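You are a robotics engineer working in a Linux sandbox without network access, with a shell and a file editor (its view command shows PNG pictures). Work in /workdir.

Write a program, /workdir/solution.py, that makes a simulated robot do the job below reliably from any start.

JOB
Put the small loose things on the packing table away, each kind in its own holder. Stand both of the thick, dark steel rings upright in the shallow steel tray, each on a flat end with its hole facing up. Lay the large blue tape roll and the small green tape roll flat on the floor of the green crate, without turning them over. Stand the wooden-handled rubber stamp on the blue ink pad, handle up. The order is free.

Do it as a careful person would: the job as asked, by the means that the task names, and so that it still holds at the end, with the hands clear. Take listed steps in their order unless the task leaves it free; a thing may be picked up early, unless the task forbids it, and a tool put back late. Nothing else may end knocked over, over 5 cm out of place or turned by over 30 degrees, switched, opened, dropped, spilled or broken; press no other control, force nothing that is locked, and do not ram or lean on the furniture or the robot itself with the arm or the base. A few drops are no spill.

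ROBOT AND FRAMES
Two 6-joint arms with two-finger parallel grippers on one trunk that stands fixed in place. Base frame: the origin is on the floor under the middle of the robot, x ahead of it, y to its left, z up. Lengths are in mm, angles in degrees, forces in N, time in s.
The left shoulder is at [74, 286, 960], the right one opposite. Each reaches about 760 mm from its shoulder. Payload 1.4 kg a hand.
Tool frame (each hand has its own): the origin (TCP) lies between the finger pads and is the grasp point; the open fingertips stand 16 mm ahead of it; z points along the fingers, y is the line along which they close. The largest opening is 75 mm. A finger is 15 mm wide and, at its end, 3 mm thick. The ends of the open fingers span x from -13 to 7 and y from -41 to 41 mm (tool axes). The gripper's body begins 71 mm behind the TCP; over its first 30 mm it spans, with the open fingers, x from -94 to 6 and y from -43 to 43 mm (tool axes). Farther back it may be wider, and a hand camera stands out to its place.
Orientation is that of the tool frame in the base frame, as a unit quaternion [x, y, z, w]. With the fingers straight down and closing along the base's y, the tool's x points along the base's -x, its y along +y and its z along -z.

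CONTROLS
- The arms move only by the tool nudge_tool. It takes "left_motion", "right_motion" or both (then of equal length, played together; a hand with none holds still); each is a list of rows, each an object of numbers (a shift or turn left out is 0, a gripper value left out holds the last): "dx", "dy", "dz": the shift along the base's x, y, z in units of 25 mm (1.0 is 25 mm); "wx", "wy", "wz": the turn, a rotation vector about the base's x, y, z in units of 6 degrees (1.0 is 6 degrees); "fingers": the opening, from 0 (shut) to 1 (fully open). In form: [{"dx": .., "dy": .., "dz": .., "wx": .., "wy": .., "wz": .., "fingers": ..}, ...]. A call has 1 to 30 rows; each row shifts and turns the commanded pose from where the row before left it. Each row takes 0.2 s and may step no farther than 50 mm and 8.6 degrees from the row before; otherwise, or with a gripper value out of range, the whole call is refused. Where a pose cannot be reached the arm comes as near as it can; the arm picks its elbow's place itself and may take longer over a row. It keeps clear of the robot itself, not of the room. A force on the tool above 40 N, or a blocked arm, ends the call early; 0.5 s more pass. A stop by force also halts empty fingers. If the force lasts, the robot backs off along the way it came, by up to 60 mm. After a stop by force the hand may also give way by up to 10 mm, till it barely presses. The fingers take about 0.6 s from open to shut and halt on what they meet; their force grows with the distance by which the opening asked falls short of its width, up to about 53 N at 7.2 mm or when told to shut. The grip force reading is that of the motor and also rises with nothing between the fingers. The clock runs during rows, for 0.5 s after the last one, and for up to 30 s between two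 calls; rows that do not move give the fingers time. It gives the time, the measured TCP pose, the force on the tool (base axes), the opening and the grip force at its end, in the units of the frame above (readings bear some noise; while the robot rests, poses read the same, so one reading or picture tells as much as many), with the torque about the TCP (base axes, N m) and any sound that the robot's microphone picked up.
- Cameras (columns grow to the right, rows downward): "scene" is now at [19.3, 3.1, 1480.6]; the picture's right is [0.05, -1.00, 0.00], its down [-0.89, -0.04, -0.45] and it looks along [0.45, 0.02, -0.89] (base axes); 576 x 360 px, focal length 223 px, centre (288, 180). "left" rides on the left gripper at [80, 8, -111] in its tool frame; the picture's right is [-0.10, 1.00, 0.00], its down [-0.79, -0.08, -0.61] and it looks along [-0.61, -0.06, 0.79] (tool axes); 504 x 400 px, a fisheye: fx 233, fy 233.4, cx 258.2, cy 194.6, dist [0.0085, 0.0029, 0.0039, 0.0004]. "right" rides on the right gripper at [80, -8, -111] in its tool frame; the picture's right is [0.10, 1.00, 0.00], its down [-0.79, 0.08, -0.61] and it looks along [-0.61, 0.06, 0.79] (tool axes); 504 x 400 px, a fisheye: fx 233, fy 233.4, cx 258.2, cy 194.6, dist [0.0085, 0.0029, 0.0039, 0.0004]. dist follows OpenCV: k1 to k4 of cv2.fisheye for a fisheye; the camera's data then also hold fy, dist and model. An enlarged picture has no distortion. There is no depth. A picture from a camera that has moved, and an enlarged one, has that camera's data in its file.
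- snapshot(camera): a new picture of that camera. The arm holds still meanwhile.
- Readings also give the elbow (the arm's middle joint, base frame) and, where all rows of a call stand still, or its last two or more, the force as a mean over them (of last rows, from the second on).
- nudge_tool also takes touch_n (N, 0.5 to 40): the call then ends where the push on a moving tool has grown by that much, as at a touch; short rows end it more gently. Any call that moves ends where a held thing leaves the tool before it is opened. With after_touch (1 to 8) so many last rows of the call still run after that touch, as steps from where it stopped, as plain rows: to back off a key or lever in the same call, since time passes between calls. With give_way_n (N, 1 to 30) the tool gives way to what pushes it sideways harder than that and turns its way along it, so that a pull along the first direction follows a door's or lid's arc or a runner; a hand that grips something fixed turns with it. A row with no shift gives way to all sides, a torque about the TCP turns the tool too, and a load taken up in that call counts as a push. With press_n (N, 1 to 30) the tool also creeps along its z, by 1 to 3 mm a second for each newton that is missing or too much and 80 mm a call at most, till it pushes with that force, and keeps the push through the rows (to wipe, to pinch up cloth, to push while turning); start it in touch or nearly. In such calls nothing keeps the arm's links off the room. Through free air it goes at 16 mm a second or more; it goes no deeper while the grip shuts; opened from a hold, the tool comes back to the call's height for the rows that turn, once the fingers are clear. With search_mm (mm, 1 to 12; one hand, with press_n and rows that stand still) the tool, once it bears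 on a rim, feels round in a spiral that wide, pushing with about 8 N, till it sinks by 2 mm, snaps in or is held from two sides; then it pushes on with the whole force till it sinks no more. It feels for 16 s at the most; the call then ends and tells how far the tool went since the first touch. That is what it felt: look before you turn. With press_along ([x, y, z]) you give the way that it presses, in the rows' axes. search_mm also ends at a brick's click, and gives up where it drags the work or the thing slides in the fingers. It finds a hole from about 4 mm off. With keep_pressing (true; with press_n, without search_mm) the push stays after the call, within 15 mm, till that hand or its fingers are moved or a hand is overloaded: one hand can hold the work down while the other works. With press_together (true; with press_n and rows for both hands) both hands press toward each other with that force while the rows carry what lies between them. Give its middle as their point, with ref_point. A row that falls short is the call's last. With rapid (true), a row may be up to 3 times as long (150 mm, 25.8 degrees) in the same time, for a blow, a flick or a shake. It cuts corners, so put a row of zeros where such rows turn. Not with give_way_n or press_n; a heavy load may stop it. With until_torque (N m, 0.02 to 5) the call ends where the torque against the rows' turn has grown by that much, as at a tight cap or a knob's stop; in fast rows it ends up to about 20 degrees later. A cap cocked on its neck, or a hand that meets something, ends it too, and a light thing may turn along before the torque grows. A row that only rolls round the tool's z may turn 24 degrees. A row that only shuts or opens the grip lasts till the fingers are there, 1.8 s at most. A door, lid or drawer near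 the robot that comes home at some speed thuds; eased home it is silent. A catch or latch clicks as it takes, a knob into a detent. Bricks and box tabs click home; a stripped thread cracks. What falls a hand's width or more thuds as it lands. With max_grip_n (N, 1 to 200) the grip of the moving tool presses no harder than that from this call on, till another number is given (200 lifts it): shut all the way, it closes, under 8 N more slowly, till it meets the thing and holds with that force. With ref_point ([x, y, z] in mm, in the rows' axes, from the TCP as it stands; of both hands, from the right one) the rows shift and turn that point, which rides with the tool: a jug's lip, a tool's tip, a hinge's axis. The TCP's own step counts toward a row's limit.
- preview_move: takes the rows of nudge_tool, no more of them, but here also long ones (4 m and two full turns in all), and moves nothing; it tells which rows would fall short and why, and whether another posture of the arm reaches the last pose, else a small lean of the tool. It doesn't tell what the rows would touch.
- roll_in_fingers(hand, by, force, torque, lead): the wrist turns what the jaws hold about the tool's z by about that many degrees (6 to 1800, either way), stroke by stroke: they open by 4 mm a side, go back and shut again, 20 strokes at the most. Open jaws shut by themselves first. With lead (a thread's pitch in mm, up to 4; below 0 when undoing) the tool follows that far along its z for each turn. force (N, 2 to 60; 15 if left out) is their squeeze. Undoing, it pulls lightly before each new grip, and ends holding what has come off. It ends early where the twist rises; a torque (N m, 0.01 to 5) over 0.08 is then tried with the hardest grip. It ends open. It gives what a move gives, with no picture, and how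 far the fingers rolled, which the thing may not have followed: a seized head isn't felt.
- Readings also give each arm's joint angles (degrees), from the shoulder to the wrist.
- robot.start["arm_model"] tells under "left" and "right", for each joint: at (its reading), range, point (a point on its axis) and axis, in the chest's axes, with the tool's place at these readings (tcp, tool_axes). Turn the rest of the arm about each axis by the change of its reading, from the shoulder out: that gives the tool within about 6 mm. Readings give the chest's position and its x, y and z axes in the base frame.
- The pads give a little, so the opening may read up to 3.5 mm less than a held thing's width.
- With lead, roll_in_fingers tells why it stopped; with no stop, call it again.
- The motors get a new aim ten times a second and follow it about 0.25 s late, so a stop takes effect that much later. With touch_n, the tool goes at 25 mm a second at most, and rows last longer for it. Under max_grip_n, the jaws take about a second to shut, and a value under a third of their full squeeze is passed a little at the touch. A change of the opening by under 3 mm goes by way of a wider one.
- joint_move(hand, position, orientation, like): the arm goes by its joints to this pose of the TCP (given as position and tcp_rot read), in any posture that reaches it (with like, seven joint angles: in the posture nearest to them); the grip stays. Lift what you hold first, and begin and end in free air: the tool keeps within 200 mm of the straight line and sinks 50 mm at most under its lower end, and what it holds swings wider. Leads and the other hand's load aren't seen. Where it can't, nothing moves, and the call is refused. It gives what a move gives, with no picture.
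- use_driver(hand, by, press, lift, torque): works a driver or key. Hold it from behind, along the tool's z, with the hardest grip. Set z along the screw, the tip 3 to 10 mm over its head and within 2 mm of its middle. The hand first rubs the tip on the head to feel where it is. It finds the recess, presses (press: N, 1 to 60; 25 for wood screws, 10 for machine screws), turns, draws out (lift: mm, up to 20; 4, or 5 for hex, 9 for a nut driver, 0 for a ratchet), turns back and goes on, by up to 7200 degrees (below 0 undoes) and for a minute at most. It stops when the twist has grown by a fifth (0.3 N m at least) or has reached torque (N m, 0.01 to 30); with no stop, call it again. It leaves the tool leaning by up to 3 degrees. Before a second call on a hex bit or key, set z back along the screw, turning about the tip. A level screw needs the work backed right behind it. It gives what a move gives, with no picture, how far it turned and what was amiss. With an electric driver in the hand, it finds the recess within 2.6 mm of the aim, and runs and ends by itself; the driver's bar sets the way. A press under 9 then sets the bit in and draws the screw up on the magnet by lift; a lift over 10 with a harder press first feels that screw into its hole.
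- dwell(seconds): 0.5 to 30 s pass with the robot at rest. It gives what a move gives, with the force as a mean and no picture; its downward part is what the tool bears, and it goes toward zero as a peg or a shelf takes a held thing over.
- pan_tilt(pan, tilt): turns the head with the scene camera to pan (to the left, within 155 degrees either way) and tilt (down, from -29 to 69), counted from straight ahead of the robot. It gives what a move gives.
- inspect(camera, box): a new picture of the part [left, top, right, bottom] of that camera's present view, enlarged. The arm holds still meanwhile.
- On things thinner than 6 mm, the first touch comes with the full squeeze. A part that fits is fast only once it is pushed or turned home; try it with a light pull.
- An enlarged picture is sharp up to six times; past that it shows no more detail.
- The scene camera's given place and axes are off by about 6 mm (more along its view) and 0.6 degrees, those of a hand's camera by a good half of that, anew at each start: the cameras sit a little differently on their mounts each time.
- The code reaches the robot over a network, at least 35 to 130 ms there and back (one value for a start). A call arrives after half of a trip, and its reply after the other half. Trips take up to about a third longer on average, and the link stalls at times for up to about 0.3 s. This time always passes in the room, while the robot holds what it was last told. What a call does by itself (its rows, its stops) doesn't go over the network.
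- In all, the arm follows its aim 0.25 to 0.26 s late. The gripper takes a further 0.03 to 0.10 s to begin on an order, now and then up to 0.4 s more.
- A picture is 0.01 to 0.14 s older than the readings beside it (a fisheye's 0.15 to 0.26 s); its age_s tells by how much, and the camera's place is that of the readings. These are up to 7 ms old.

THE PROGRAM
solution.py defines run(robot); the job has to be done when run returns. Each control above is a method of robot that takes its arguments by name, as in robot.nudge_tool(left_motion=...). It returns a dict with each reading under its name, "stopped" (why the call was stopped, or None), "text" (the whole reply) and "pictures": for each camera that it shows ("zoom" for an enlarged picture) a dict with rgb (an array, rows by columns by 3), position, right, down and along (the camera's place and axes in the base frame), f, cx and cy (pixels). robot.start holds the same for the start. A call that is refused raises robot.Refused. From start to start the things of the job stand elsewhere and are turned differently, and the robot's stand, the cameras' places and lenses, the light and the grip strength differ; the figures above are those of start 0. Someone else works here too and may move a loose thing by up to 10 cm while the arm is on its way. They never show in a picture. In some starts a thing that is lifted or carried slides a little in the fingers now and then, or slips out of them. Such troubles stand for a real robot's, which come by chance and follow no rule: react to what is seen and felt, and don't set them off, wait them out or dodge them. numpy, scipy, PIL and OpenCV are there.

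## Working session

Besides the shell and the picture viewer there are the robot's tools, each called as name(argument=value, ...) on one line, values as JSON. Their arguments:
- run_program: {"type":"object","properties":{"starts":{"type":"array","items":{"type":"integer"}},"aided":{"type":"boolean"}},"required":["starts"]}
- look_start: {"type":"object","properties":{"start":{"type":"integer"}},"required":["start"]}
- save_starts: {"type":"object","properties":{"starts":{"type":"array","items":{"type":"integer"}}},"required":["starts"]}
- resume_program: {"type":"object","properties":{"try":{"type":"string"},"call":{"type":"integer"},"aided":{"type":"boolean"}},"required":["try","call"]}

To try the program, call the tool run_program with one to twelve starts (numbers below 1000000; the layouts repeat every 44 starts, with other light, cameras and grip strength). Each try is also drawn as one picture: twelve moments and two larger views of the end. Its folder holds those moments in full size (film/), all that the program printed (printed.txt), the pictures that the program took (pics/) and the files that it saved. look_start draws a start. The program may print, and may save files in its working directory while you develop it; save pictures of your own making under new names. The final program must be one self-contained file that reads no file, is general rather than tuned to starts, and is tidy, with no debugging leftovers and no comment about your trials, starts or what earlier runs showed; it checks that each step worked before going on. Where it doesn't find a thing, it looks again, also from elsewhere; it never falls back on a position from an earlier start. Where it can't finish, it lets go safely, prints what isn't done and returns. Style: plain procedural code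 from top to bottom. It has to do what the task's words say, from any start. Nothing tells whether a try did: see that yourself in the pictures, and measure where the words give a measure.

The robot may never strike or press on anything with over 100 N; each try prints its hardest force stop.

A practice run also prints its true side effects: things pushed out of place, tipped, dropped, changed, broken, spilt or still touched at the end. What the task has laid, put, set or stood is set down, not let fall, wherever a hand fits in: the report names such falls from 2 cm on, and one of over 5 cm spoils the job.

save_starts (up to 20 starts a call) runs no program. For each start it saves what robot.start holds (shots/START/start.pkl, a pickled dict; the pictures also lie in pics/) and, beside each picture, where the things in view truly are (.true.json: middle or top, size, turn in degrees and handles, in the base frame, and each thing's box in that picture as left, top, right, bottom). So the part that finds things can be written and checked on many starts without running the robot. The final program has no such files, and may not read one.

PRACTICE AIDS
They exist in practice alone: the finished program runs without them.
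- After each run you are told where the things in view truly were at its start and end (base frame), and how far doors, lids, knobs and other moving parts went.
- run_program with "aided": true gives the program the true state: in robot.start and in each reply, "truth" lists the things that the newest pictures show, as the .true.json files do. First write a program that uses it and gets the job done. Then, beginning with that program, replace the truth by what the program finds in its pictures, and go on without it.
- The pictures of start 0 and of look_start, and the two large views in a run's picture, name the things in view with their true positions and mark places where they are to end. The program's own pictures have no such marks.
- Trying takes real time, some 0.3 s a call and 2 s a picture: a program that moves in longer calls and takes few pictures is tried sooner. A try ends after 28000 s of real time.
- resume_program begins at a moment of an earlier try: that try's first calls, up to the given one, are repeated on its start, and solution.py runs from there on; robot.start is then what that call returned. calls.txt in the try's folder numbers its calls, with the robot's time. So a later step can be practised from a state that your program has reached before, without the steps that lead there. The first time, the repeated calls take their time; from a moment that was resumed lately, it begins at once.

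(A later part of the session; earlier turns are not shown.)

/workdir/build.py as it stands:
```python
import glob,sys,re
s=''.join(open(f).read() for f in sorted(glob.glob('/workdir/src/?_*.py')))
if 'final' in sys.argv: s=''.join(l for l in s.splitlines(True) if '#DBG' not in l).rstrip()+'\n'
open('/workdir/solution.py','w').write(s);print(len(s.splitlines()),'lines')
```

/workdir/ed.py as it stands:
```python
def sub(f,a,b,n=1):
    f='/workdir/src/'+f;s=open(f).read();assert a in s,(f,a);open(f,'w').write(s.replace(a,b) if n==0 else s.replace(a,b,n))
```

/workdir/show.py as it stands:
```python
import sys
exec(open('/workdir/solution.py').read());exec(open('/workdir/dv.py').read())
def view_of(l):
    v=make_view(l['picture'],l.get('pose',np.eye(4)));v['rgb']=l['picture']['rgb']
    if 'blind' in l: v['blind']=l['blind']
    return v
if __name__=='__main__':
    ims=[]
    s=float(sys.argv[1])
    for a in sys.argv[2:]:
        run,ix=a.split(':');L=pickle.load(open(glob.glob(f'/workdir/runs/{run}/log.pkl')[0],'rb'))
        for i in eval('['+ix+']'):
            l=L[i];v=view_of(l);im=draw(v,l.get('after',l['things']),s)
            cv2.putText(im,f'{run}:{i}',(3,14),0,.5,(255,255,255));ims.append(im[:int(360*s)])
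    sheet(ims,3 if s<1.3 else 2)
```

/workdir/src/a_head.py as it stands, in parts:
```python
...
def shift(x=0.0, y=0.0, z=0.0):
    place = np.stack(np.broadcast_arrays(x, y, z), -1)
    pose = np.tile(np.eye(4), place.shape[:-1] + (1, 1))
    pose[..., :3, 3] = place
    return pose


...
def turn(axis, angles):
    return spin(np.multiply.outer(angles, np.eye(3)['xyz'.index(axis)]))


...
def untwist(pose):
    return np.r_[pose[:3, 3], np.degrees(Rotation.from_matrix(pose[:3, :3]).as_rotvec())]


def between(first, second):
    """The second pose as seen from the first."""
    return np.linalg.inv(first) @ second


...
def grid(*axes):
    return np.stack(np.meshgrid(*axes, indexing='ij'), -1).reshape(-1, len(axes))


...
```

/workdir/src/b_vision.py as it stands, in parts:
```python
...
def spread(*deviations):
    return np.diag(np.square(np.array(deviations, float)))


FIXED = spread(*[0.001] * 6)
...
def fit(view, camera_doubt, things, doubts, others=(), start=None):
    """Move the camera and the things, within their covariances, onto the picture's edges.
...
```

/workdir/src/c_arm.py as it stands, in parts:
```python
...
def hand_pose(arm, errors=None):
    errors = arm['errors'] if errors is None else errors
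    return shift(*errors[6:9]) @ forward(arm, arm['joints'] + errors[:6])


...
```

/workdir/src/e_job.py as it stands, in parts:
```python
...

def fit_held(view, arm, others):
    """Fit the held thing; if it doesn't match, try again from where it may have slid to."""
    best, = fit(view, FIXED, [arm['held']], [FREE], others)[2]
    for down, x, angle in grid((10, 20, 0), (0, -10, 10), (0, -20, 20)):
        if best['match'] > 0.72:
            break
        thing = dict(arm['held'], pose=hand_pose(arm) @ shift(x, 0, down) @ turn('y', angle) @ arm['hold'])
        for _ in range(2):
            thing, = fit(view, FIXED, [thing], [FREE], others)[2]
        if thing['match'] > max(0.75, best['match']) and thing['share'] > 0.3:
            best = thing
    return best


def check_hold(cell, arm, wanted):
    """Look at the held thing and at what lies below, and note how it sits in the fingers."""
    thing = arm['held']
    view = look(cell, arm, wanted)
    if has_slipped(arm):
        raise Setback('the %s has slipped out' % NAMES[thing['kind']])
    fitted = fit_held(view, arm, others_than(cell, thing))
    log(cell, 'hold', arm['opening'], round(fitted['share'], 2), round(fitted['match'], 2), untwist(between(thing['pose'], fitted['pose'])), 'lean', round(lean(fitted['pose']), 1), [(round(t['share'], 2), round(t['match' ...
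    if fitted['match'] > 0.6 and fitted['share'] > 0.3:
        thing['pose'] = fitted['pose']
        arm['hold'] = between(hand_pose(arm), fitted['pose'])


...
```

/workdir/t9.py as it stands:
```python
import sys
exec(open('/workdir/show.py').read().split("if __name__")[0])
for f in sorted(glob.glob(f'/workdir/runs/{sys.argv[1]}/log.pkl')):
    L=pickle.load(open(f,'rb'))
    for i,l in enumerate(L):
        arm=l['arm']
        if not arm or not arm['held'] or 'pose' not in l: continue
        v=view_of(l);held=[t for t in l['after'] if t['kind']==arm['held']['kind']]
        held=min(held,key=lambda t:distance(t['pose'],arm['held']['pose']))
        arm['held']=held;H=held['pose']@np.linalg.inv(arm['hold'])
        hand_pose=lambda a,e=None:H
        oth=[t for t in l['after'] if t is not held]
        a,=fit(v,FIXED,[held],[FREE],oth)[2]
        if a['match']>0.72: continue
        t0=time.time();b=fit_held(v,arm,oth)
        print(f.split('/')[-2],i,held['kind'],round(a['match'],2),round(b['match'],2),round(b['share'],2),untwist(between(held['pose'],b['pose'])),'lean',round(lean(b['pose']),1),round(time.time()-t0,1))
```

run_program(starts=[32,33,34,35,36,37,38,39,108,92,102,117])

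```text
start 32: the program ran to its end; ended at 234 s after 128 calls; force stops 0; side effects: none; picture: runs/019_start32/film.png
truly, at the start (base frame, mm): steel bush middle [299.0, -347.0, 765.0], turned -63.0 degrees; steel tray top [458.0, -399.0, 753.0], turned 174.0 degrees; steel bush middle [360.0, -246.0, 765.0], turned -146.0 degrees; masking tape middle [314.0, -111.0, 762.0], turned 153.0 degrees; bright green crate top [625.0, -139.0, 759.0], turned 158.0 degrees; insulating tape middle [289.0, 35.0, 759.0], turned 148.0 degrees; rubber stamp middle [427.0, 151.0, 789.0], turned 126.0 degrees; ink pad top [638.0, 133.0, 764.0], turned 43.0 degrees; steel tray middle [458.0, -399.0, 762.0], turned 174.0 degrees; bright green crate middle [625.0, -139.0, 815.0], turned 158.0 degrees; ink pad middle [613.0, 160.0, 758.0], turned 43.0 degrees
truly, at the end (base frame, mm): steel bush middle [412.0, -394.0, 769.0], turned -58.0 degrees; steel tray top [458.0, -399.0, 753.0], turned 174.0 degrees; steel bush middle [509.0, -403.0, 769.0], turned -162.0 degrees; masking tape middle [574.0, -96.0, 771.0], turned 97.0 degrees; bright green crate top [625.0, -139.0, 759.0], turned 158.0 degrees; insulating tape middle [669.0, -156.0, 768.0], turned 76.0 degrees; rubber stamp middle [641.0, 134.0, 803.0], turned 43.0 degrees; ink pad top [638.0, 133.0, 764.0], turned 43.0 degrees; steel tray middle [458.0, -399.0, 762.0], turned 174.0 degrees
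Everything is put away.

start 33: the program ran to its end; ended at 380 s after 197 calls; force stops 0; side effects: none; picture: runs/019_start33/film.png
truly, at the start (base frame, mm): steel bush middle [534.0, -211.0, 765.0], turned -149.0 degrees; steel tray top [718.0, -292.0, 753.0], turned 105.0 degrees; steel bush middle [397.0, -174.0, 765.0], turned -145.0 degrees; masking tape middle [513.0, -21.0, 762.0], turned 6.0 degrees; bright green crate top [756.0, -36.0, 759.0], turned -173.0 degrees; insulating tape middle [527.0, 166.0, 759.0], turned 14.0 degrees; rubber stamp middle [456.0, 253.0, 789.0], turned 116.0 degrees; ink pad top [668.0, 240.0, 764.0], turned -77.0 degrees; ink pad middle [703.0, 248.0, 758.0], turned -77.0 degrees
truly, at the end (base frame, mm): steel bush middle [721.0, -261.0, 769.0], turned -142.0 degrees; steel tray top [718.0, -292.0, 753.0], turned 105.0 degrees; steel bush middle [718.0, -339.0, 769.0], turned -129.0 degrees; masking tape middle [684.0, -25.0, 771.0], turned -10.0 degrees; bright green crate top [752.0, -35.0, 759.0], turned -171.0 degrees; insulating tape middle [800.0, -29.0, 768.0], turned 22.0 degrees; rubber stamp middle [669.0, 240.0, 803.0], turned 102.0 degrees; ink pad top [668.0, 240.0, 764.0], turned -77.0 degrees
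Everything is put away.

start 34: the program ran to its end; ended at 298 s after 140 calls; force stops 0; side effects: none; picture: runs/019_start34/film.png
truly, at the start (base frame, mm): steel bush middle [323.0, -270.0, 765.0], turned 172.0 degrees; steel tray top [517.0, -259.0, 753.0], turned -12.0 degrees; steel bush middle [441.0, -123.0, 765.0], turned 8.0 degrees; masking tape middle [312.0, -62.0, 762.0], turned 75.0 degrees; insulating tape middle [370.0, 96.0, 759.0], turned 83.0 degrees; rubber stamp middle [285.0, 218.0, 789.0], turned 122.0 degrees; ink pad top [429.0, 254.0, 764.0], turned -22.0 degrees; ink pad middle [442.0, 288.0, 758.0], turned -22.0 degrees; bright green crate middle [597.0, 22.0, 815.0], turned 95.0 degrees; steel tray middle [517.0, -259.0, 762.0], turned -12.0 degrees
truly, at the end (base frame, mm): steel bush middle [561.0, -269.0, 769.0], turned 146.0 degrees; steel tray top [517.0, -259.0, 753.0], turned -12.0 degrees; steel bush middle [475.0, -251.0, 769.0], turned -138.0 degrees; masking tape middle [567.0, 88.0, 771.0], turned 83.0 degrees; bright green crate top [575.0, 25.0, 759.0], turned 95.0 degrees; insulating tape middle [587.0, -42.0, 768.0], turned 38.0 degrees; rubber stamp middle [430.0, 254.0, 803.0], turned 159.0 degrees; ink pad top [429.0, 254.0, 764.0], turned -22.0 degrees
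Everything is put away.

start 35: the program ran to its end; ended at 346 s after 181 calls; force stops 0; side effects: none; picture: runs/019_start35/film.png
truly, at the start (base frame, mm): steel bush middle [401.0, -420.0, 765.0], turned -32.0 degrees; steel tray top [580.0, -428.0, 753.0], turned 180.0 degrees; steel bush middle [400.0, -303.0, 765.0], turned 30.0 degrees; masking tape middle [416.0, -111.0, 762.0], turned -16.0 degrees; bright green crate top [667.0, -216.0, 759.0], turned 11.0 degrees; insulating tape middle [368.0, 55.0, 759.0], turned -180.0 degrees; rubber stamp middle [471.0, 42.0, 789.0], turned 151.0 degrees; bright green crate middle [667.0, -216.0, 815.0], turned 11.0 degrees; steel tray middle [580.0, -428.0, 762.0], turned 180.0 degrees; ink pad middle [661.0, 149.0, 758.0], turned -11.0 degrees
truly, at the end (base frame, mm): steel bush middle [608.0, -429.0, 769.0], turned -13.0 degrees; steel tray top [580.0, -428.0, 753.0], turned -180.0 degrees; steel bush middle [535.0, -429.0, 769.0], turned 23.0 degrees; masking tape middle [607.0, -247.0, 771.0], turned -114.0 degrees; bright green crate top [664.0, -218.0, 759.0], turned 11.0 degrees; insulating tape middle [708.0, -208.0, 768.0], turned 141.0 degrees; rubber stamp middle [658.0, 111.0, 803.0], turned 167.0 degrees; ink pad top [654.0, 114.0, 764.0], turned -11.0 degrees
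Everything is put away.

start 36: the program ran to its end; ended at 328 s after 173 calls; force stops 0; side effects: none; picture: runs/019_start36/film.png
truly, at the start (base frame, mm): steel bush middle [325.0, -150.0, 765.0], turned -87.0 degrees; steel tray top [566.0, -264.0, 753.0], turned 107.0 degrees; steel bush middle [413.0, -151.0, 765.0], turned 153.0 degrees; masking tape middle [391.0, 85.0, 762.0], turned 7.0 degrees; insulating tape middle [360.0, 208.0, 759.0], turned 168.0 degrees; rubber stamp middle [396.0, 319.0, 789.0], turned 35.0 degrees; ink pad top [496.0, 296.0, 764.0], turned -87.0 degrees; ink pad middle [532.0, 298.0, 758.0], turned -87.0 degrees; bright green crate middle [612.0, 67.0, 815.0], turned 84.0 degrees; steel tray middle [566.0, -264.0, 762.0], turned 107.0 degrees
truly, at the end (base frame, mm): steel bush middle [581.0, -308.0, 769.0], turned -155.0 degrees; steel tray top [566.0, -264.0, 753.0], turned 107.0 degrees; steel bush middle [544.0, -240.0, 769.0], turned 141.0 degrees; masking tape middle [616.0, 109.0, 771.0], turned 21.0 degrees; bright green crate top [608.0, 61.0, 759.0], turned 83.0 degrees; insulating tape middle [600.0, -7.0, 768.0], turned 12.0 degrees; rubber stamp middle [497.0, 297.0, 803.0], turned 93.0 degrees; ink pad top [496.0, 296.0, 764.0], turned -87.0 degrees
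Everything is put away.

start 37: the program ran to its end; ended at 235 s after 124 calls; force stops 0; side effects: none; picture: runs/019_start37/film.png
truly, at the start (base frame, mm): steel bush middle [334.0, -339.0, 765.0], turned -13.0 degrees; steel tray top [576.0, -376.0, 753.0], turned 40.0 degrees; steel bush middle [337.0, -253.0, 765.0], turned -25.0 degrees; masking tape middle [340.0, -81.0, 762.0], turned 9.0 degrees; insulating tape middle [338.0, 46.0, 759.0], turned -123.0 degrees; rubber stamp middle [373.0, 286.0, 789.0], turned 80.0 degrees; ink pad top [481.0, 158.0, 764.0], turned -105.0 degrees; bright green crate middle [570.0, -86.0, 815.0], turned -90.0 degrees; steel tray middle [576.0, -376.0, 762.0], turned 40.0 degrees; ink pad middle [516.0, 149.0, 758.0], turned -105.0 degrees
truly, at the end (base frame, mm): steel bush middle [543.0, -403.0, 769.0], turned 62.0 degrees; steel tray top [576.0, -376.0, 753.0], turned 40.0 degrees; steel bush middle [599.0, -356.0, 769.0], turned -13.0 degrees; masking tape middle [552.0, -153.0, 771.0], turned -15.0 degrees; insulating tape middle [571.0, -18.0, 768.0], turned -94.0 degrees; rubber stamp middle [482.0, 157.0, 803.0], turned 75.0 degrees; ink pad top [481.0, 158.0, 764.0], turned -105.0 degrees
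Everything is put away.

start 38: the program ran to its end; ended at 331 s after 173 calls; force stops 0; side effects: none; picture: runs/019_start38/film.png
truly, at the start (base frame, mm): steel bush middle [334.0, -221.0, 765.0], turned -169.0 degrees; steel tray top [530.0, -251.0, 753.0], turned 180.0 degrees; steel bush middle [319.0, -109.0, 765.0], turned -132.0 degrees; masking tape middle [366.0, 7.0, 762.0], turned -75.0 degrees; bright green crate top [675.0, 5.0, 759.0], turned 24.0 degrees; insulating tape middle [358.0, 122.0, 759.0], turned -89.0 degrees; rubber stamp middle [339.0, 222.0, 789.0], turned 105.0 degrees; ink pad top [479.0, 229.0, 764.0], turned -4.0 degrees; steel tray middle [530.0, -251.0, 762.0], turned 180.0 degrees; ink pad middle [482.0, 265.0, 758.0], turned -4.0 degrees; bright green crate middle [675.0, 5.0, 815.0], turned 24.0 degrees
truly, at the end (base frame, mm): steel bush middle [582.0, -252.0, 769.0], turned 171.0 degrees; steel tray top [530.0, -251.0, 753.0], turned 180.0 degrees; steel bush middle [506.0, -251.0, 769.0], turned -173.0 degrees; masking tape middle [713.0, -8.0, 771.0], turned -89.0 degrees; bright green crate top [674.0, 0.0, 759.0], turned 23.0 degrees; insulating tape middle [592.0, -36.0, 768.0], turned -138.0 degrees; rubber stamp middle [480.0, 231.0, 803.0], turned 176.0 degrees; ink pad top [479.0, 229.0, 764.0], turned -4.0 degrees
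Everything is put away.

start 39: the program ran to its end; ended at 322 s after 161 calls; force stops 0; side effects: none; picture: runs/019_start39/film.png
truly, at the start (base frame, mm): steel bush middle [452.0, -259.0, 765.0], turned -61.0 degrees; steel tray top [525.0, -438.0, 753.0], turned -7.0 degrees; steel bush middle [373.0, -156.0, 765.0], turned -127.0 degrees; masking tape middle [385.0, -50.0, 762.0], turned 180.0 degrees; insulating tape middle [388.0, 93.0, 759.0], turned 96.0 degrees; rubber stamp middle [368.0, 221.0, 789.0], turned 21.0 degrees; bright green crate middle [575.0, -50.0, 815.0], turned -90.0 degrees; steel tray middle [525.0, -438.0, 762.0], turned -7.0 degrees
truly, at the end (base frame, mm): steel bush middle [483.0, -434.0, 769.0], turned -7.0 degrees; steel tray top [525.0, -438.0, 753.0], turned -7.0 degrees; steel bush middle [557.0, -444.0, 769.0], turned 151.0 degrees; masking tape middle [537.0, -112.0, 771.0], turned 133.0 degrees; bright green crate top [555.0, -49.0, 759.0], turned -91.0 degrees; insulating tape middle [560.0, 19.0, 768.0], turned 165.0 degrees; rubber stamp middle [625.0, 254.0, 803.0], turned 112.0 degrees; ink pad top [622.0, 252.0, 764.0], turned 112.0 degrees
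Everything is put away.

start 108: the program ran to its end; ended at 392 s after 207 calls; force stops 0; side effects: none; picture: runs/019_start108/film.png
truly, at the start (base frame, mm): steel bush middle [505.0, -340.0, 765.0], turned 77.0 degrees; steel tray top [717.0, -373.0, 753.0], turned 94.0 degrees; steel bush middle [374.0, -197.0, 765.0], turned 51.0 degrees; masking tape middle [489.0, 28.0, 762.0], turned -86.0 degrees; bright green crate top [726.0, -132.0, 759.0], turned 175.0 degrees; insulating tape middle [377.0, 20.0, 759.0], turned -178.0 degrees; rubber stamp middle [478.0, 266.0, 789.0], turned -93.0 degrees; ink pad top [787.0, 260.0, 764.0], turned 135.0 degrees
truly, at the end (base frame, mm): steel bush middle [707.0, -408.0, 769.0], turned 92.0 degrees; steel tray top [714.0, -373.0, 753.0], turned 95.0 degrees; steel bush middle [676.0, -335.0, 769.0], turned 2.0 degrees; masking tape middle [756.0, -133.0, 771.0], turned -89.0 degrees; bright green crate top [721.0, -130.0, 759.0], turned 177.0 degrees; insulating tape middle [633.0, -132.0, 768.0], turned 133.0 degrees; rubber stamp middle [791.0, 252.0, 803.0], turned -45.0 degrees; ink pad top [787.0, 260.0, 764.0], turned 135.0 degrees
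Everything is put away.

start 92: the program ran to its end; ended at 361 s after 196 calls; force stops 0; side effects: none; picture: runs/019_start92/film.png
truly, at the start (base frame, mm): steel bush middle [508.0, -336.0, 765.0], turned 104.0 degrees; steel tray top [695.0, -373.0, 753.0], turned -102.0 degrees; steel bush middle [557.0, -178.0, 765.0], turned -170.0 degrees; masking tape middle [450.0, -18.0, 762.0], turned -71.0 degrees; bright green crate top [753.0, -117.0, 759.0], turned 2.0 degrees; insulating tape middle [423.0, 151.0, 759.0], turned -88.0 degrees; rubber stamp middle [566.0, 168.0, 789.0], turned 33.0 degrees; ink pad top [779.0, 187.0, 764.0], turned 34.0 degrees
truly, at the end (base frame, mm): steel bush middle [676.0, -402.0, 769.0], turned 101.0 degrees; steel tray top [695.0, -373.0, 753.0], turned -102.0 degrees; steel bush middle [693.0, -325.0, 769.0], turned 178.0 degrees; masking tape middle [683.0, -94.0, 771.0], turned -106.0 degrees; bright green crate top [749.0, -109.0, 759.0], turned 3.0 degrees; insulating tape middle [793.0, -106.0, 768.0], turned -136.0 degrees; rubber stamp middle [781.0, 187.0, 803.0], turned 34.0 degrees; ink pad top [779.0, 187.0, 764.0], turned 34.0 degrees
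Everything is put away.

start 102: the program ran to its end; ended at 493 s after 261 calls; force stops 0; side effects: none; picture: runs/019_start102/film.png
truly, at the start (base frame, mm): steel bush middle [463.0, -341.0, 765.0], turned -127.0 degrees; steel tray top [707.0, -376.0, 753.0], turned 107.0 degrees; steel bush middle [457.0, -224.0, 765.0], turned 124.0 degrees; masking tape middle [488.0, -76.0, 762.0], turned -161.0 degrees; bright green crate top [777.0, -107.0, 759.0], turned -178.0 degrees; insulating tape middle [558.0, 131.0, 759.0], turned -76.0 degrees; rubber stamp middle [549.0, 312.0, 789.0], turned 170.0 degrees; ink pad top [764.0, 200.0, 764.0], turned -40.0 degrees
truly, at the end (base frame, mm): steel bush middle [685.0, -355.0, 769.0], turned -96.0 degrees; steel tray top [707.0, -376.0, 753.0], turned 107.0 degrees; steel bush middle [703.0, -425.0, 769.0], turned 122.0 degrees; masking tape middle [841.0, -74.0, 771.0], turned 150.0 degrees; bright green crate top [774.0, -101.0, 759.0], turned -175.0 degrees; rubber stamp middle [759.0, 200.0, 803.0], turned 139.0 degrees; ink pad top [764.0, 200.0, 764.0], turned -40.0 degrees
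Setback: the blue tape roll has been moved
Setback: the blue tape roll did not get down
Everything is put away.

start 117: the program ran to its end; ended at 213 s after 117 calls; force stops 0; side effects: none; picture: runs/019_start117/film.png
truly, at the start (base frame, mm): steel bush middle [338.0, -393.0, 765.0], turned 81.0 degrees; steel tray top [480.0, -372.0, 753.0], turned -180.0 degrees; steel bush middle [326.0, -299.0, 765.0], turned 30.0 degrees; masking tape middle [352.0, -140.0, 762.0], turned 180.0 degrees; bright green crate top [595.0, -176.0, 759.0], turned 174.0 degrees; insulating tape middle [282.0, -18.0, 759.0], turned -134.0 degrees; rubber stamp middle [334.0, 138.0, 789.0], turned -31.0 degrees; ink pad top [534.0, 224.0, 764.0], turned 28.0 degrees; steel tray middle [480.0, -372.0, 762.0], turned -180.0 degrees; bright green crate middle [595.0, -176.0, 815.0], turned 174.0 degrees; ink pad middle [517.0, 256.0, 758.0], turned 28.0 degrees
truly, at the end (base frame, mm): steel bush middle [435.0, -373.0, 769.0], turned 81.0 degrees; steel tray top [480.0, -374.0, 753.0], turned -180.0 degrees; steel bush middle [528.0, -374.0, 769.0], turned 30.0 degrees; masking tape middle [649.0, -166.0, 771.0], turned 162.0 degrees; bright green crate top [595.0, -180.0, 759.0], turned 174.0 degrees; rubber stamp middle [537.0, 225.0, 803.0], turned 27.0 degrees; ink pad top [534.0, 224.0, 764.0], turned 28.0 degrees; steel tray middle [480.0, -374.0, 762.0], turned -180.0 degrees
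Everything is put away.
```

```bash
cd /workdir && F='cut -c1-190'; for s in 34 39; do grep -E "station|SLIDE|slid| crate \[" runs/019_start$s/trace.txt | $F; done; echo; sed -n '/CARRY bush/,/station/p' runs/019_start108/trace.txt | grep -E "place|hold|pressed|set|unsettled|levelled" | sed 's/np.float64//g' | $F; echo;  sed -n '/CARRY blue/,$p' runs/019_start117/trace.txt | grep -E "CARRY|place|hold|pressed|set|unsettled|levelled" | sed 's/np.float64//g' | $F; echo; grep -B12 -A3 "did not get down" runs/019_start102/trace.txt | sed 's/np.float64//g' | $F
```

```text
148.6 station in place 10.9
148.6 station [-30.    0.9] 8.93
148.6 SLIDE [596.3  22.4] 95.15 [566.3  23.4] 2.17 [ 24.2  94.  122.1]
177.4 slid 17.7 [-0.1  3.9 -0.2 -0.5 -0.1 -0.2] [ 7.2 -3.2  0.5]
182.0 crate [ 0.5 -5.3  0.   0.   0.   0.3]
182.0 station in place 6.36
182.0 station [0. 0.] 6.36
146.4 station in place 9.62
146.4 station [-29.7   4.2] 8.77
179.9 SLIDE [569.  -40.5] 90.29 [539.1 -35.8] 2.01 [ 17.8  94.  122.1]
197.4 slid 17.9 [ 0.9 -5.3  0.6  0.8 -0.1  0.1] [6.9 3.5 1.3]
201.6 crate [-2.3 -8.5  0.   0.   0.   0. ]
201.6 station in place 6.27
201.6 station [0. 0.] 6.27

96.2 place [-31.   13.5   3. ] 5.19 4.23
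100.2 hold 47.7 0.82 0.46 [-0.   0.5  0.1 -0.2  0.6 -0.1] lean 2.7 [((0.91), (0.71))]
106.5 hold 47.7 0.8 0.49 [-1.1  0.   0.1 -0.4  0.5 -0. ] lean 0.6 [((0.8), (0.67))]
112.9 unsettled [-1.6  0.4 -2.5  0.1  0.2 -0. ]
115.5 pressed [ 3.6 -1.9  7.4] [ 0.1 -0.4 -1. ] (array([-11.5,  72.8,  46.6,  16.9,  78.4,  -8.4]), (21.960936979167627), (32.613752811557745))
119.7 set bush [ 2.9 -4.6  0. ] 1.0 0.89
135.2 place [46.5 13.5  3. ] 5.62 0.0
141.4 hold 46.5 0.75 0.79 [ 4.8 11.9 -0.6  1.7  0.1  0. ] lean 2.1 [((0.8), (0.67))]
147.6 unsettled [-0.9 -0.1 -0.3 -0.1 -0.1  0. ]
150.0 hold 46.5 0.82 0.77 [ 4.9 10.5 -0.8  0.5 -0.   0.2] lean 2.1 [((0.79), (0.64))]
157.3 pressed [1.5 0.1 3.1] [-2.   0.8 -1.3] (array([ -6.5,  62. ,  67.6,   7.8,  75.5, -11.8]), (57.168339547846415), (53.56572361505074))
161.5 set bush [-12.3 -17.9   0. ] 0.84 0.98
161.5 station in place inf

128.5 CARRY blue crate 14.61
144.2 place [-50.2 -19.    9. ] 15.02 8.81
149.4 hold 16.4 0.66 1.0 [ 0.  -0.3  1.6  2.7 -1.8  0.7] lean 9.7 [((0.33), (1.0))]
153.7 hold 16.4 0.66 1.0 [-0.3 -0.1  0.3  0.  -0.   0. ] lean 3.3 [((0.0), (0.0))]
159.6 pressed [3.3 2.  4.9] [2.1 0.7 2.6] (array([10.2, 70.1, 44. , 38.9, 98.2, 11.4]), (18.787440379501334), (30.01487687786708))
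163.8 set blue [0.5 2.3 0. ] 1.0 0.99
163.8 CARRY green crate 6.45
180.2 place [92.  0.  9.] 5.73 3.02
185.2 hold 60.8 0.78 1.0 [-0.9 -0.7  0.4 -0.4  0.8  0. ] lean 9.3 [((0.43), (0.93))]
191.3 hold 60.8 0.0 0.0 [-0. -0.  0. -0. -0. -0.] lean 0.8 [((0.18), (1.0))]
198.4 pressed [ 3.1  0.6 -0. ] [-1.  -0.3  1.8] (array([14.4, 69.3, 42.8, 70.6, 90.1, 17.9]), (17.240601790304424), (17.404929567038835))
202.7 set green [2.1 3.2 0. ] 0.21 0.73

266.8 look 32 right [ 494.7 -372.   855.7] corr [-1.1  1.3  0.2 -0.1 -0.   0.2] cr0.6/0.8 tr0.8/0.4 bl1.0/1.0 bu0.8/1.0 bu0.8/1.0
269.8 look 33 right [ 493.4 -374.5  801.2] corr [ 0.1 -1.4 -0.1  0.1  0.2  0.1] cr0.5/0.9 tr0.3/0.6 bl0.9/1.0 bu0.3/0.6 bu0.8/0.5
273.0 down [ 0.7 -0.2 -0.5 -0.2  0.1  0. ] [-0.4  1.7  2.3]
273.0 look 34 right [ 491.1 -374.8  768. ] corr [ 0.  -0.  -0.2  0.   0.  -0.1] cr0.3/0.6 bl0.8/0.6 bu0.2/0.6 bu0.8/0.7
273.0 error [-0.9 -0.3 -0.1]
274.6 width 18.0
277.2 place [67. 19.  9.] 12.21 8.58
282.4 look 35 right [ 601.8 -113.9  926.6] corr [ 2.9  1.4  0.5  0.   0.1 -0.3] cr0.3/1.0 tr0.2/0.8 bu0.6/1.0
282.4 hold 16.2 0.72 1.0 [ 2.2 -0.8 -6.6  5.3 -9.3 -0.8] lean 10.3 [((0.35), (1.0))]
291.1 look 36 right [ 604.3 -113.9  818. ] corr [ 0. -0.  0. -0.  0.  0.] 
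291.1 hold 15.5 0.7 0.94 [ 0.7  1.5  0.8  4.1 -1.6 -0.5] lean 14.2 [((0.0), (0.0))]
298.3 pressed [ 7.5  2.9 12.5] [-0.2  0.3  3.8] (array([ 25.4,  58.6,  68.7,  21. , 123.9,  46.7]), (58.963621701808734), (54.06471715100645))
298.3 SETBACK the blue tape roll did not get down
299.1 place [ 510. -330.  750.] 2.91 2.86
306.7 look 37 right [ 502.3 -377.8  844.2] corr [-1.6 -0.5 -0.8 -0.2 -0.2  0.3] cr0.5/0.9 tr0.1/0.8
306.7 hold 15.1 0.76 1.0 [ 0.7  0.7 -7.9  1.  -1.2  0.7] lean 3.1 []
```

```bash
cd /workdir && grep -n -E " look (1[3-8]) " runs/019_start108/trace.txt | cut -c1-150; grep -E "survey|look" runs/019_start34/trace.txt | tail -2 | cut -c1-200; python3 show.py 1 019_start108:10,16,17; OMP_NUM_THREADS=1 python3 t9.py "019_*" | grep -v " 0.0 0.0 0.0"
```

```text
41:125.6 look 13 right [ 361.5 -206.3  859.2] corr [-3.5 -1.9 -1.5 -0.1 -0.7 -0.2] cr0.8/0.8 pa0.4/0.9 tr0.2/0.7 bl1.0/1.0 gr1.0/0.5 st0.5/0.2 bu1.0/1
42:128.4 look 14 right [ 355.5 -206.6  804.2] corr [ 0.1  0.3 -0.2 -0.  -0.1  0. ] cr0.7/0.9 pa0.4/1.0 tr0.3/0.8 bl1.0/0.7 gr0.3/0.1 st0.5/0.1 bu1.0/1
44:131.1 look 15 right [ 354.6 -206.   767.7] corr [ 1.1  0.9  0.4 -0.1  0.1  0.1] cr0.7/0.8 pa0.1/0.0 tr0.3/0.3 bl0.7/0.6 st0.4/0.1 bu1.0/0.6
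48:141.4 look 16 right [ 669.  -330.5  818. ] corr [ 2.2  3.2  1.2 -0.3  0.3 -0.1] cr0.4/1.0 tr0.8/0.7 bu0.9/1.0
51:150.0 look 17 right [ 668.5 -336.3  801.8] corr [ 0.2  0.4  0.9  0.2  0.  -0.2] cr0.2/1.0 tr0.8/0.6 bu0.9/1.0
55:161.5 look 18 right [ 663.2 -340.1  848. ] corr [-1.4  0.8  0.3  0.1 -0.  -0.2] cr0.6/0.8 tr0.9/0.6 bu1.0/0.9 bu0.8/1.0
283.6 look 34 left [581.6 -32.6 842. ] corr [-0.4 -0.7 -0.   0.   0.  -0. ] bl0.1/0.8 gr1.0/0.9
297.1 survey 35 cr[578.1  26. ]1.0/1.0 pa[435.3 285.4]0.9/0.9 tr[ 515.2 -261.9]1.0/0.8 bl[562.8  90.1]0.5/1.0 gr[584.8 -39.4]0.6/1.0 st[423.5 253. ]1.0/0.9 bu[ 474.6 -252.9]1.0/0.9 bu[ 561.6 -269.5]1.
019_start102 4 stamp 0.69 0.69 0.77 [ 0.8 -0.5 -3.2 -0.3 -0.2  1. ] lean 0.5 0.7
019_start102 5 stamp 0.72 0.72 0.76 [-0.2 -0.4 -0.2 -0.5 -0.4  0.3] lean 0.8 0.7
019_start102 16 bush 0.52 0.52 0.75 [ 0.3  0.2  0.9 -0.8  2.2  0. ] lean 4.5 0.5
019_start102 17 bush 0.44 0.44 0.77 [-0.8  0.7  0.9 -0.8  2.1 -0. ] lean 2.4 0.5
019_start102 50 green 0.42 0.42 0.83 [ 0.6  2.9 -5.  -3.1  4.4 -0.1] lean 5.2 0.5
019_start102 51 green 0.5 0.5 0.83 [ 2.3  2.4 -5.4 -3.2  4.7 -0.2] lean 5.5 0.5
019_start102 57 green 0.33 0.33 0.08 [ 0.2 -0.9 -0.4 -0.3 -0.1 -0. ] lean 1.8 0.2
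019_start108 4 stamp 0.67 0.67 0.76 [-0.9  0.1 -0.3  1.8  0.5 -1. ] lean 2.9 0.8
019_start108 5 stamp 0.65 0.65 0.76 [-0.1  0.2  0.1  0.1 -0.1  0.4] lean 1.5 0.7
019_start108 10 bush 0.46 0.46 0.82 [-0.   0.5  0.1 -0.2  0.6 -0.1] lean 2.7 0.5
019_start108 11 bush 0.49 0.49 0.8 [-1.1  0.   0.1 -0.4  0.5 -0. ] lean 0.6 0.5
019_start108 16 bush 0.68 0.79 0.75 [ 4.8 11.9 -0.6  1.7  0.1  0. ] lean 2.1 0.1
019_start108 17 bush 0.7 0.77 0.82 [ 4.9 10.5 -0.8  0.5 -0.   0.2] lean 2.1 0.0
019_start34 10 bush 0.61 0.61 0.86 [-0.7  0.1 -0.  -0.3  0.7 -0. ] lean 1.8 0.5
019_start34 11 bush 0.48 0.48 0.85 [ 0.4 -0.4  0.1 -0.5 -0.2  0.1] lean 1.0 0.5
019_start34 26 blue 0.56 0.56 0.72 [-0.9 -4.3  0.5  0.9  0.9  0.7] lean 5.2 0.5
019_start34 27 blue 0.66 0.66 0.69 [-0.4 -4.4  0.4  1.9  0.2  0.5] lean 2.8 0.5
019_start37 10 bush 0.34 0.79 0.9 [ 2.  -1.3 -9.5 -6.  -7.2  0.6] lean 9.4 0.0
019_start37 11 bush 0.3 0.3 0.87 [-0.2 -1.7 -0.5 -2.1  3.2 -0.2] lean 9.3 0.5
019_start37 28 green 0.48 0.48 0.81 [-0.1  0.  -1.1 -0.   0.7  0.1] lean 4.2 0.5
019_start38 4 stamp 0.67 0.67 0.67 [-0.2  0.   0.7 -0.3  0.2  0.1] lean 0.3 0.6
019_start39 11 bush 0.23 0.23 0.85 [-0.6 -1.8 -0.3 -3.2  1.7  0. ] lean 4.7 0.5
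019_start39 38 green 0.31 0.31 0.82 [-0.8 -0.  -1.4 -1.7 -4.8  0.1] lean 13.6 0.5
```

View /workdir/tmp/g.png

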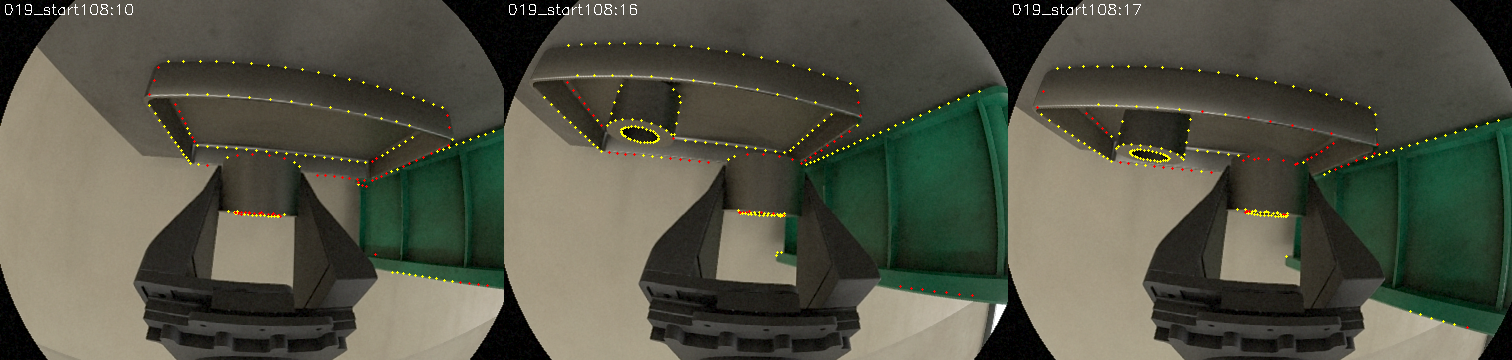

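```bash
cd /workdir && python3 - <<'E'
from ed import sub
s=open('src/e_job.py').read()
a=s.index('def fit_held');b=s.index('def check_hold')
s=s[:a]+'''def fit_held(view, arm, others):
    """Fit the held thing, which can sink in the fingers and swing about them."""
    held, pivot = arm['held'], np.linalg.inv(arm['hold'])[:3, 3]
    levers = np.eye(6)
    levers[:3, 3:] = np.radians(np.cross(pivot, np.eye(3))).T
    doubt = levers @ spread(1.5, 1.5, 6, 8, 8, 4) @ levers.T
    best, = fit(view, FIXED, [held], [doubt], others)[2]
    for sink, angle in grid((10, 20, 0), (0, -20, 20)) if best['match'] < 0.5 else []:
        thing = dict(held, pose=shift(z=-sink) @ hand_pose(arm) @ turn('y', angle) @ arm['hold'])
        for _ in range(2):
            thing, = fit(view, FIXED, [thing], [doubt], others)[2]
        if thing['match'] > max(0.8, best['match'] + 0.05) and thing['share'] > 0.3:
            best = thing
    return best


'''+s[b:]
open('src/e_job.py','w').write(s)
s=open('t9.py').read()
s=s.replace("        if a['match']>0.72: continue\n","").replace("        print(f.split","        ch=untwist(between(held['pose'],b['pose']))\n        if b['share']<.3 or (abs(ch).max()<4 and b['match']>.45): continue\n        print(f.split")
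open('t9.py','w').write(s)
E
python3 build.py; OMP_NUM_THREADS=1 python3 t9.py "01[89]_*"; python3 show.py 1 019_start37:10,11 019_start102:50 019_start39:11,38 019_start34:26
```

```text
1524 lines
018_start19 38 blue 1.0 1.0 0.6 [ 6.2  1.7  0.2 -1.7  1.4 -7. ] lean 4.3 0.0
018_start20 38 blue 0.98 1.0 0.7 [-5.2  0.1  0.4 -0.6  0.5  4.6] lean 1.2 0.0
018_start22 22 blue 0.98 1.0 0.7 [ 2.5  5.4 -1.8 -0.8  4.8  7. ] lean 5.3 0.0
018_start25 32 blue 0.97 0.97 0.67 [ 2.9 -6.  -0.2  0.3  1.1 -6.6] lean 5.2 0.0
018_start26 32 blue 0.98 0.97 0.67 [ 4.9  3.4 -0.2  0.2  0.6  6. ] lean 0.3 0.0
018_start27 11 bush 0.27 0.2 0.77 [ 1.8  0.1  6.4  1.7 -5.4 -0.3] lean 5.6 0.2
018_start27 26 blue 1.0 1.0 0.64 [ 4.   4.8  1.  -0.7 -0.3 -6.3] lean 6.1 0.0
018_start29 22 blue 0.22 1.0 0.77 [ -3.7  -1.9 -20.3  -0.7   0.1   3.2] lean 2.3 0.2
018_start29 23 blue 0.1 0.97 0.77 [ -3.5  -1.7 -20.2  -0.6   0.    3.6] lean 0.7 0.2
018_start29 24 blue 0.2 1.0 0.77 [ -4.1  -1.5 -19.8  -0.5   2.1   3.6] lean 2.3 0.2
018_start29 25 blue 0.22 1.0 0.77 [ -4.   -1.5 -19.8  -0.4   2.    3.4] lean 1.9 0.2
018_start29 26 blue 0.22 1.0 0.77 [ -4.1  -1.5 -19.7  -0.5   2.3   3.6] lean 3.6 0.2
018_start29 27 blue 0.22 1.0 0.77 [ -4.2  -1.6 -19.7  -0.5   2.3   3.2] lean 1.5 0.2
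018_start29 35 blue 1.0 1.0 0.68 [-0.6 -1.6 -1.   1.8 -5.1  2.8] lean 6.5 0.0
018_start30 35 blue 0.93 0.92 0.67 [ 4.2  4.9 -0.5  0.9  1.8  6.5] lean 2.0 0.0
018_start31 22 blue 1.0 1.0 0.7 [ 2.7 -8.5 -0.1 -0.1  0.8 -8.5] lean 1.0 0.0
018_start31 32 blue 0.95 0.98 0.69 [ 2.2 -5.7  0.8  0.8  0.6 -6.3] lean 3.5 0.0
019_start102 25 blue 1.0 1.0 0.76 [ -1.7  -1.2 -15.4   1.4  -0.8  -2.6] lean 2.2 0.0
019_start102 35 blue 1.0 1.0 0.7 [ 2.3 -0.7 -6.6  5.2 -9.5  2. ] lean 10.4 0.0
019_start102 36 blue 0.94 0.94 0.7 [ 0.7  1.6  0.8  4.1 -1.7  0.2] lean 14.2 0.0
019_start102 37 blue 1.0 1.0 0.73 [ 0.7  0.8 -7.9  1.1 -1.2 -0.3] lean 3.2 0.0
019_start102 44 blue 0.81 0.65 0.68 [-4.4 -1.5  1.2  3.1  0.6  5. ] lean 3.2 0.0
019_start102 50 green 0.42 0.4 0.83 [-2.4 -1.3 -5.2 -5.6  7.5  0.3] lean 9.2 0.2
019_start102 51 green 0.5 0.33 0.83 [-1.8 -0.8 -4.6 -3.6  5.4  0.3] lean 6.3 0.2
019_start102 56 green 0.91 0.91 0.79 [-0.6 -0.4 -5.5 -0.6  1.9 -0.2] lean 2.1 0.0
019_start108 10 bush 0.46 0.44 0.8 [-0.2  0.1  0.1 -0.4  0.5  0.2] lean 2.7 0.2
019_start108 28 green 1.0 1.0 0.83 [-0.6 -0.1 -8.9  0.8 -0.2  0.2] lean 1.0 0.0
019_start108 38 blue 1.0 1.0 0.67 [-7.   0.2  0.6 -0.7  0.5  6.3] lean 0.5 0.0
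019_start32 4 stamp 0.84 0.56 0.74 [-2.8  6.8  3.4  6.1  2.3  0.7] lean 6.5 0.0
019_start33 16 bush 0.94 0.94 0.84 [-0.  -0.1 -4.3 -0.  -0.6 -0.1] lean 1.8 0.0
019_start33 23 blue 0.95 0.95 0.72 [-1.6 -1.8  0.1 -4.9  4.1 -0.4] lean 7.0 0.0
019_start33 32 blue 0.95 0.97 0.66 [-1.9 -1.1 -4.4 -2.3 13.4 -2.3] lean 8.4 0.0
019_start35 32 blue 0.95 0.95 0.68 [-1.9  8.8  0.4 -1.2  0.3  9.3] lean 9.3 0.0
019_start36 32 blue 1.0 0.95 0.64 [-4.1 -6.3 -0.3  0.  -1.5  7.6] lean 9.3 0.0
019_start37 10 bush 0.34 0.81 0.9 [ 2.  -1.3 -9.5 -6.  -7.2  0.1] lean 9.4 0.2
019_start37 11 bush 0.3 0.3 0.88 [-0.7 -1.8  0.2 -2.7  1.7 -0. ] lean 10.5 0.2
019_start37 16 bush 1.0 1.0 0.8 [ 0.   0.2 -5.   0.1 -0.7  0.2] lean 0.7 0.0
019_start38 32 blue 1.0 1.0 0.69 [-7.1 -3.4 -0.6  0.6  0.4 -7.4] lean 2.5 0.0
019_start39 11 bush 0.23 0.19 0.81 [-0.1 -0.  -0.4 -0.2  0.4  0. ] lean 1.5 0.2
019_start39 32 blue 0.98 1.0 0.68 [-0.1  1.4 -0.5 -2.2 -4.6 -2.2] lean 11.6 0.0
019_start39 38 green 0.31 0.45 0.81 [ 0.1  0.4 -0.3  0.7  0.1  0.1] lean 8.1 0.2
019_start92 32 blue 1.0 1.0 0.64 [ 9.3  2.9  6.2  0.3 -0.2 -9.4] lean 8.8 0.0
```

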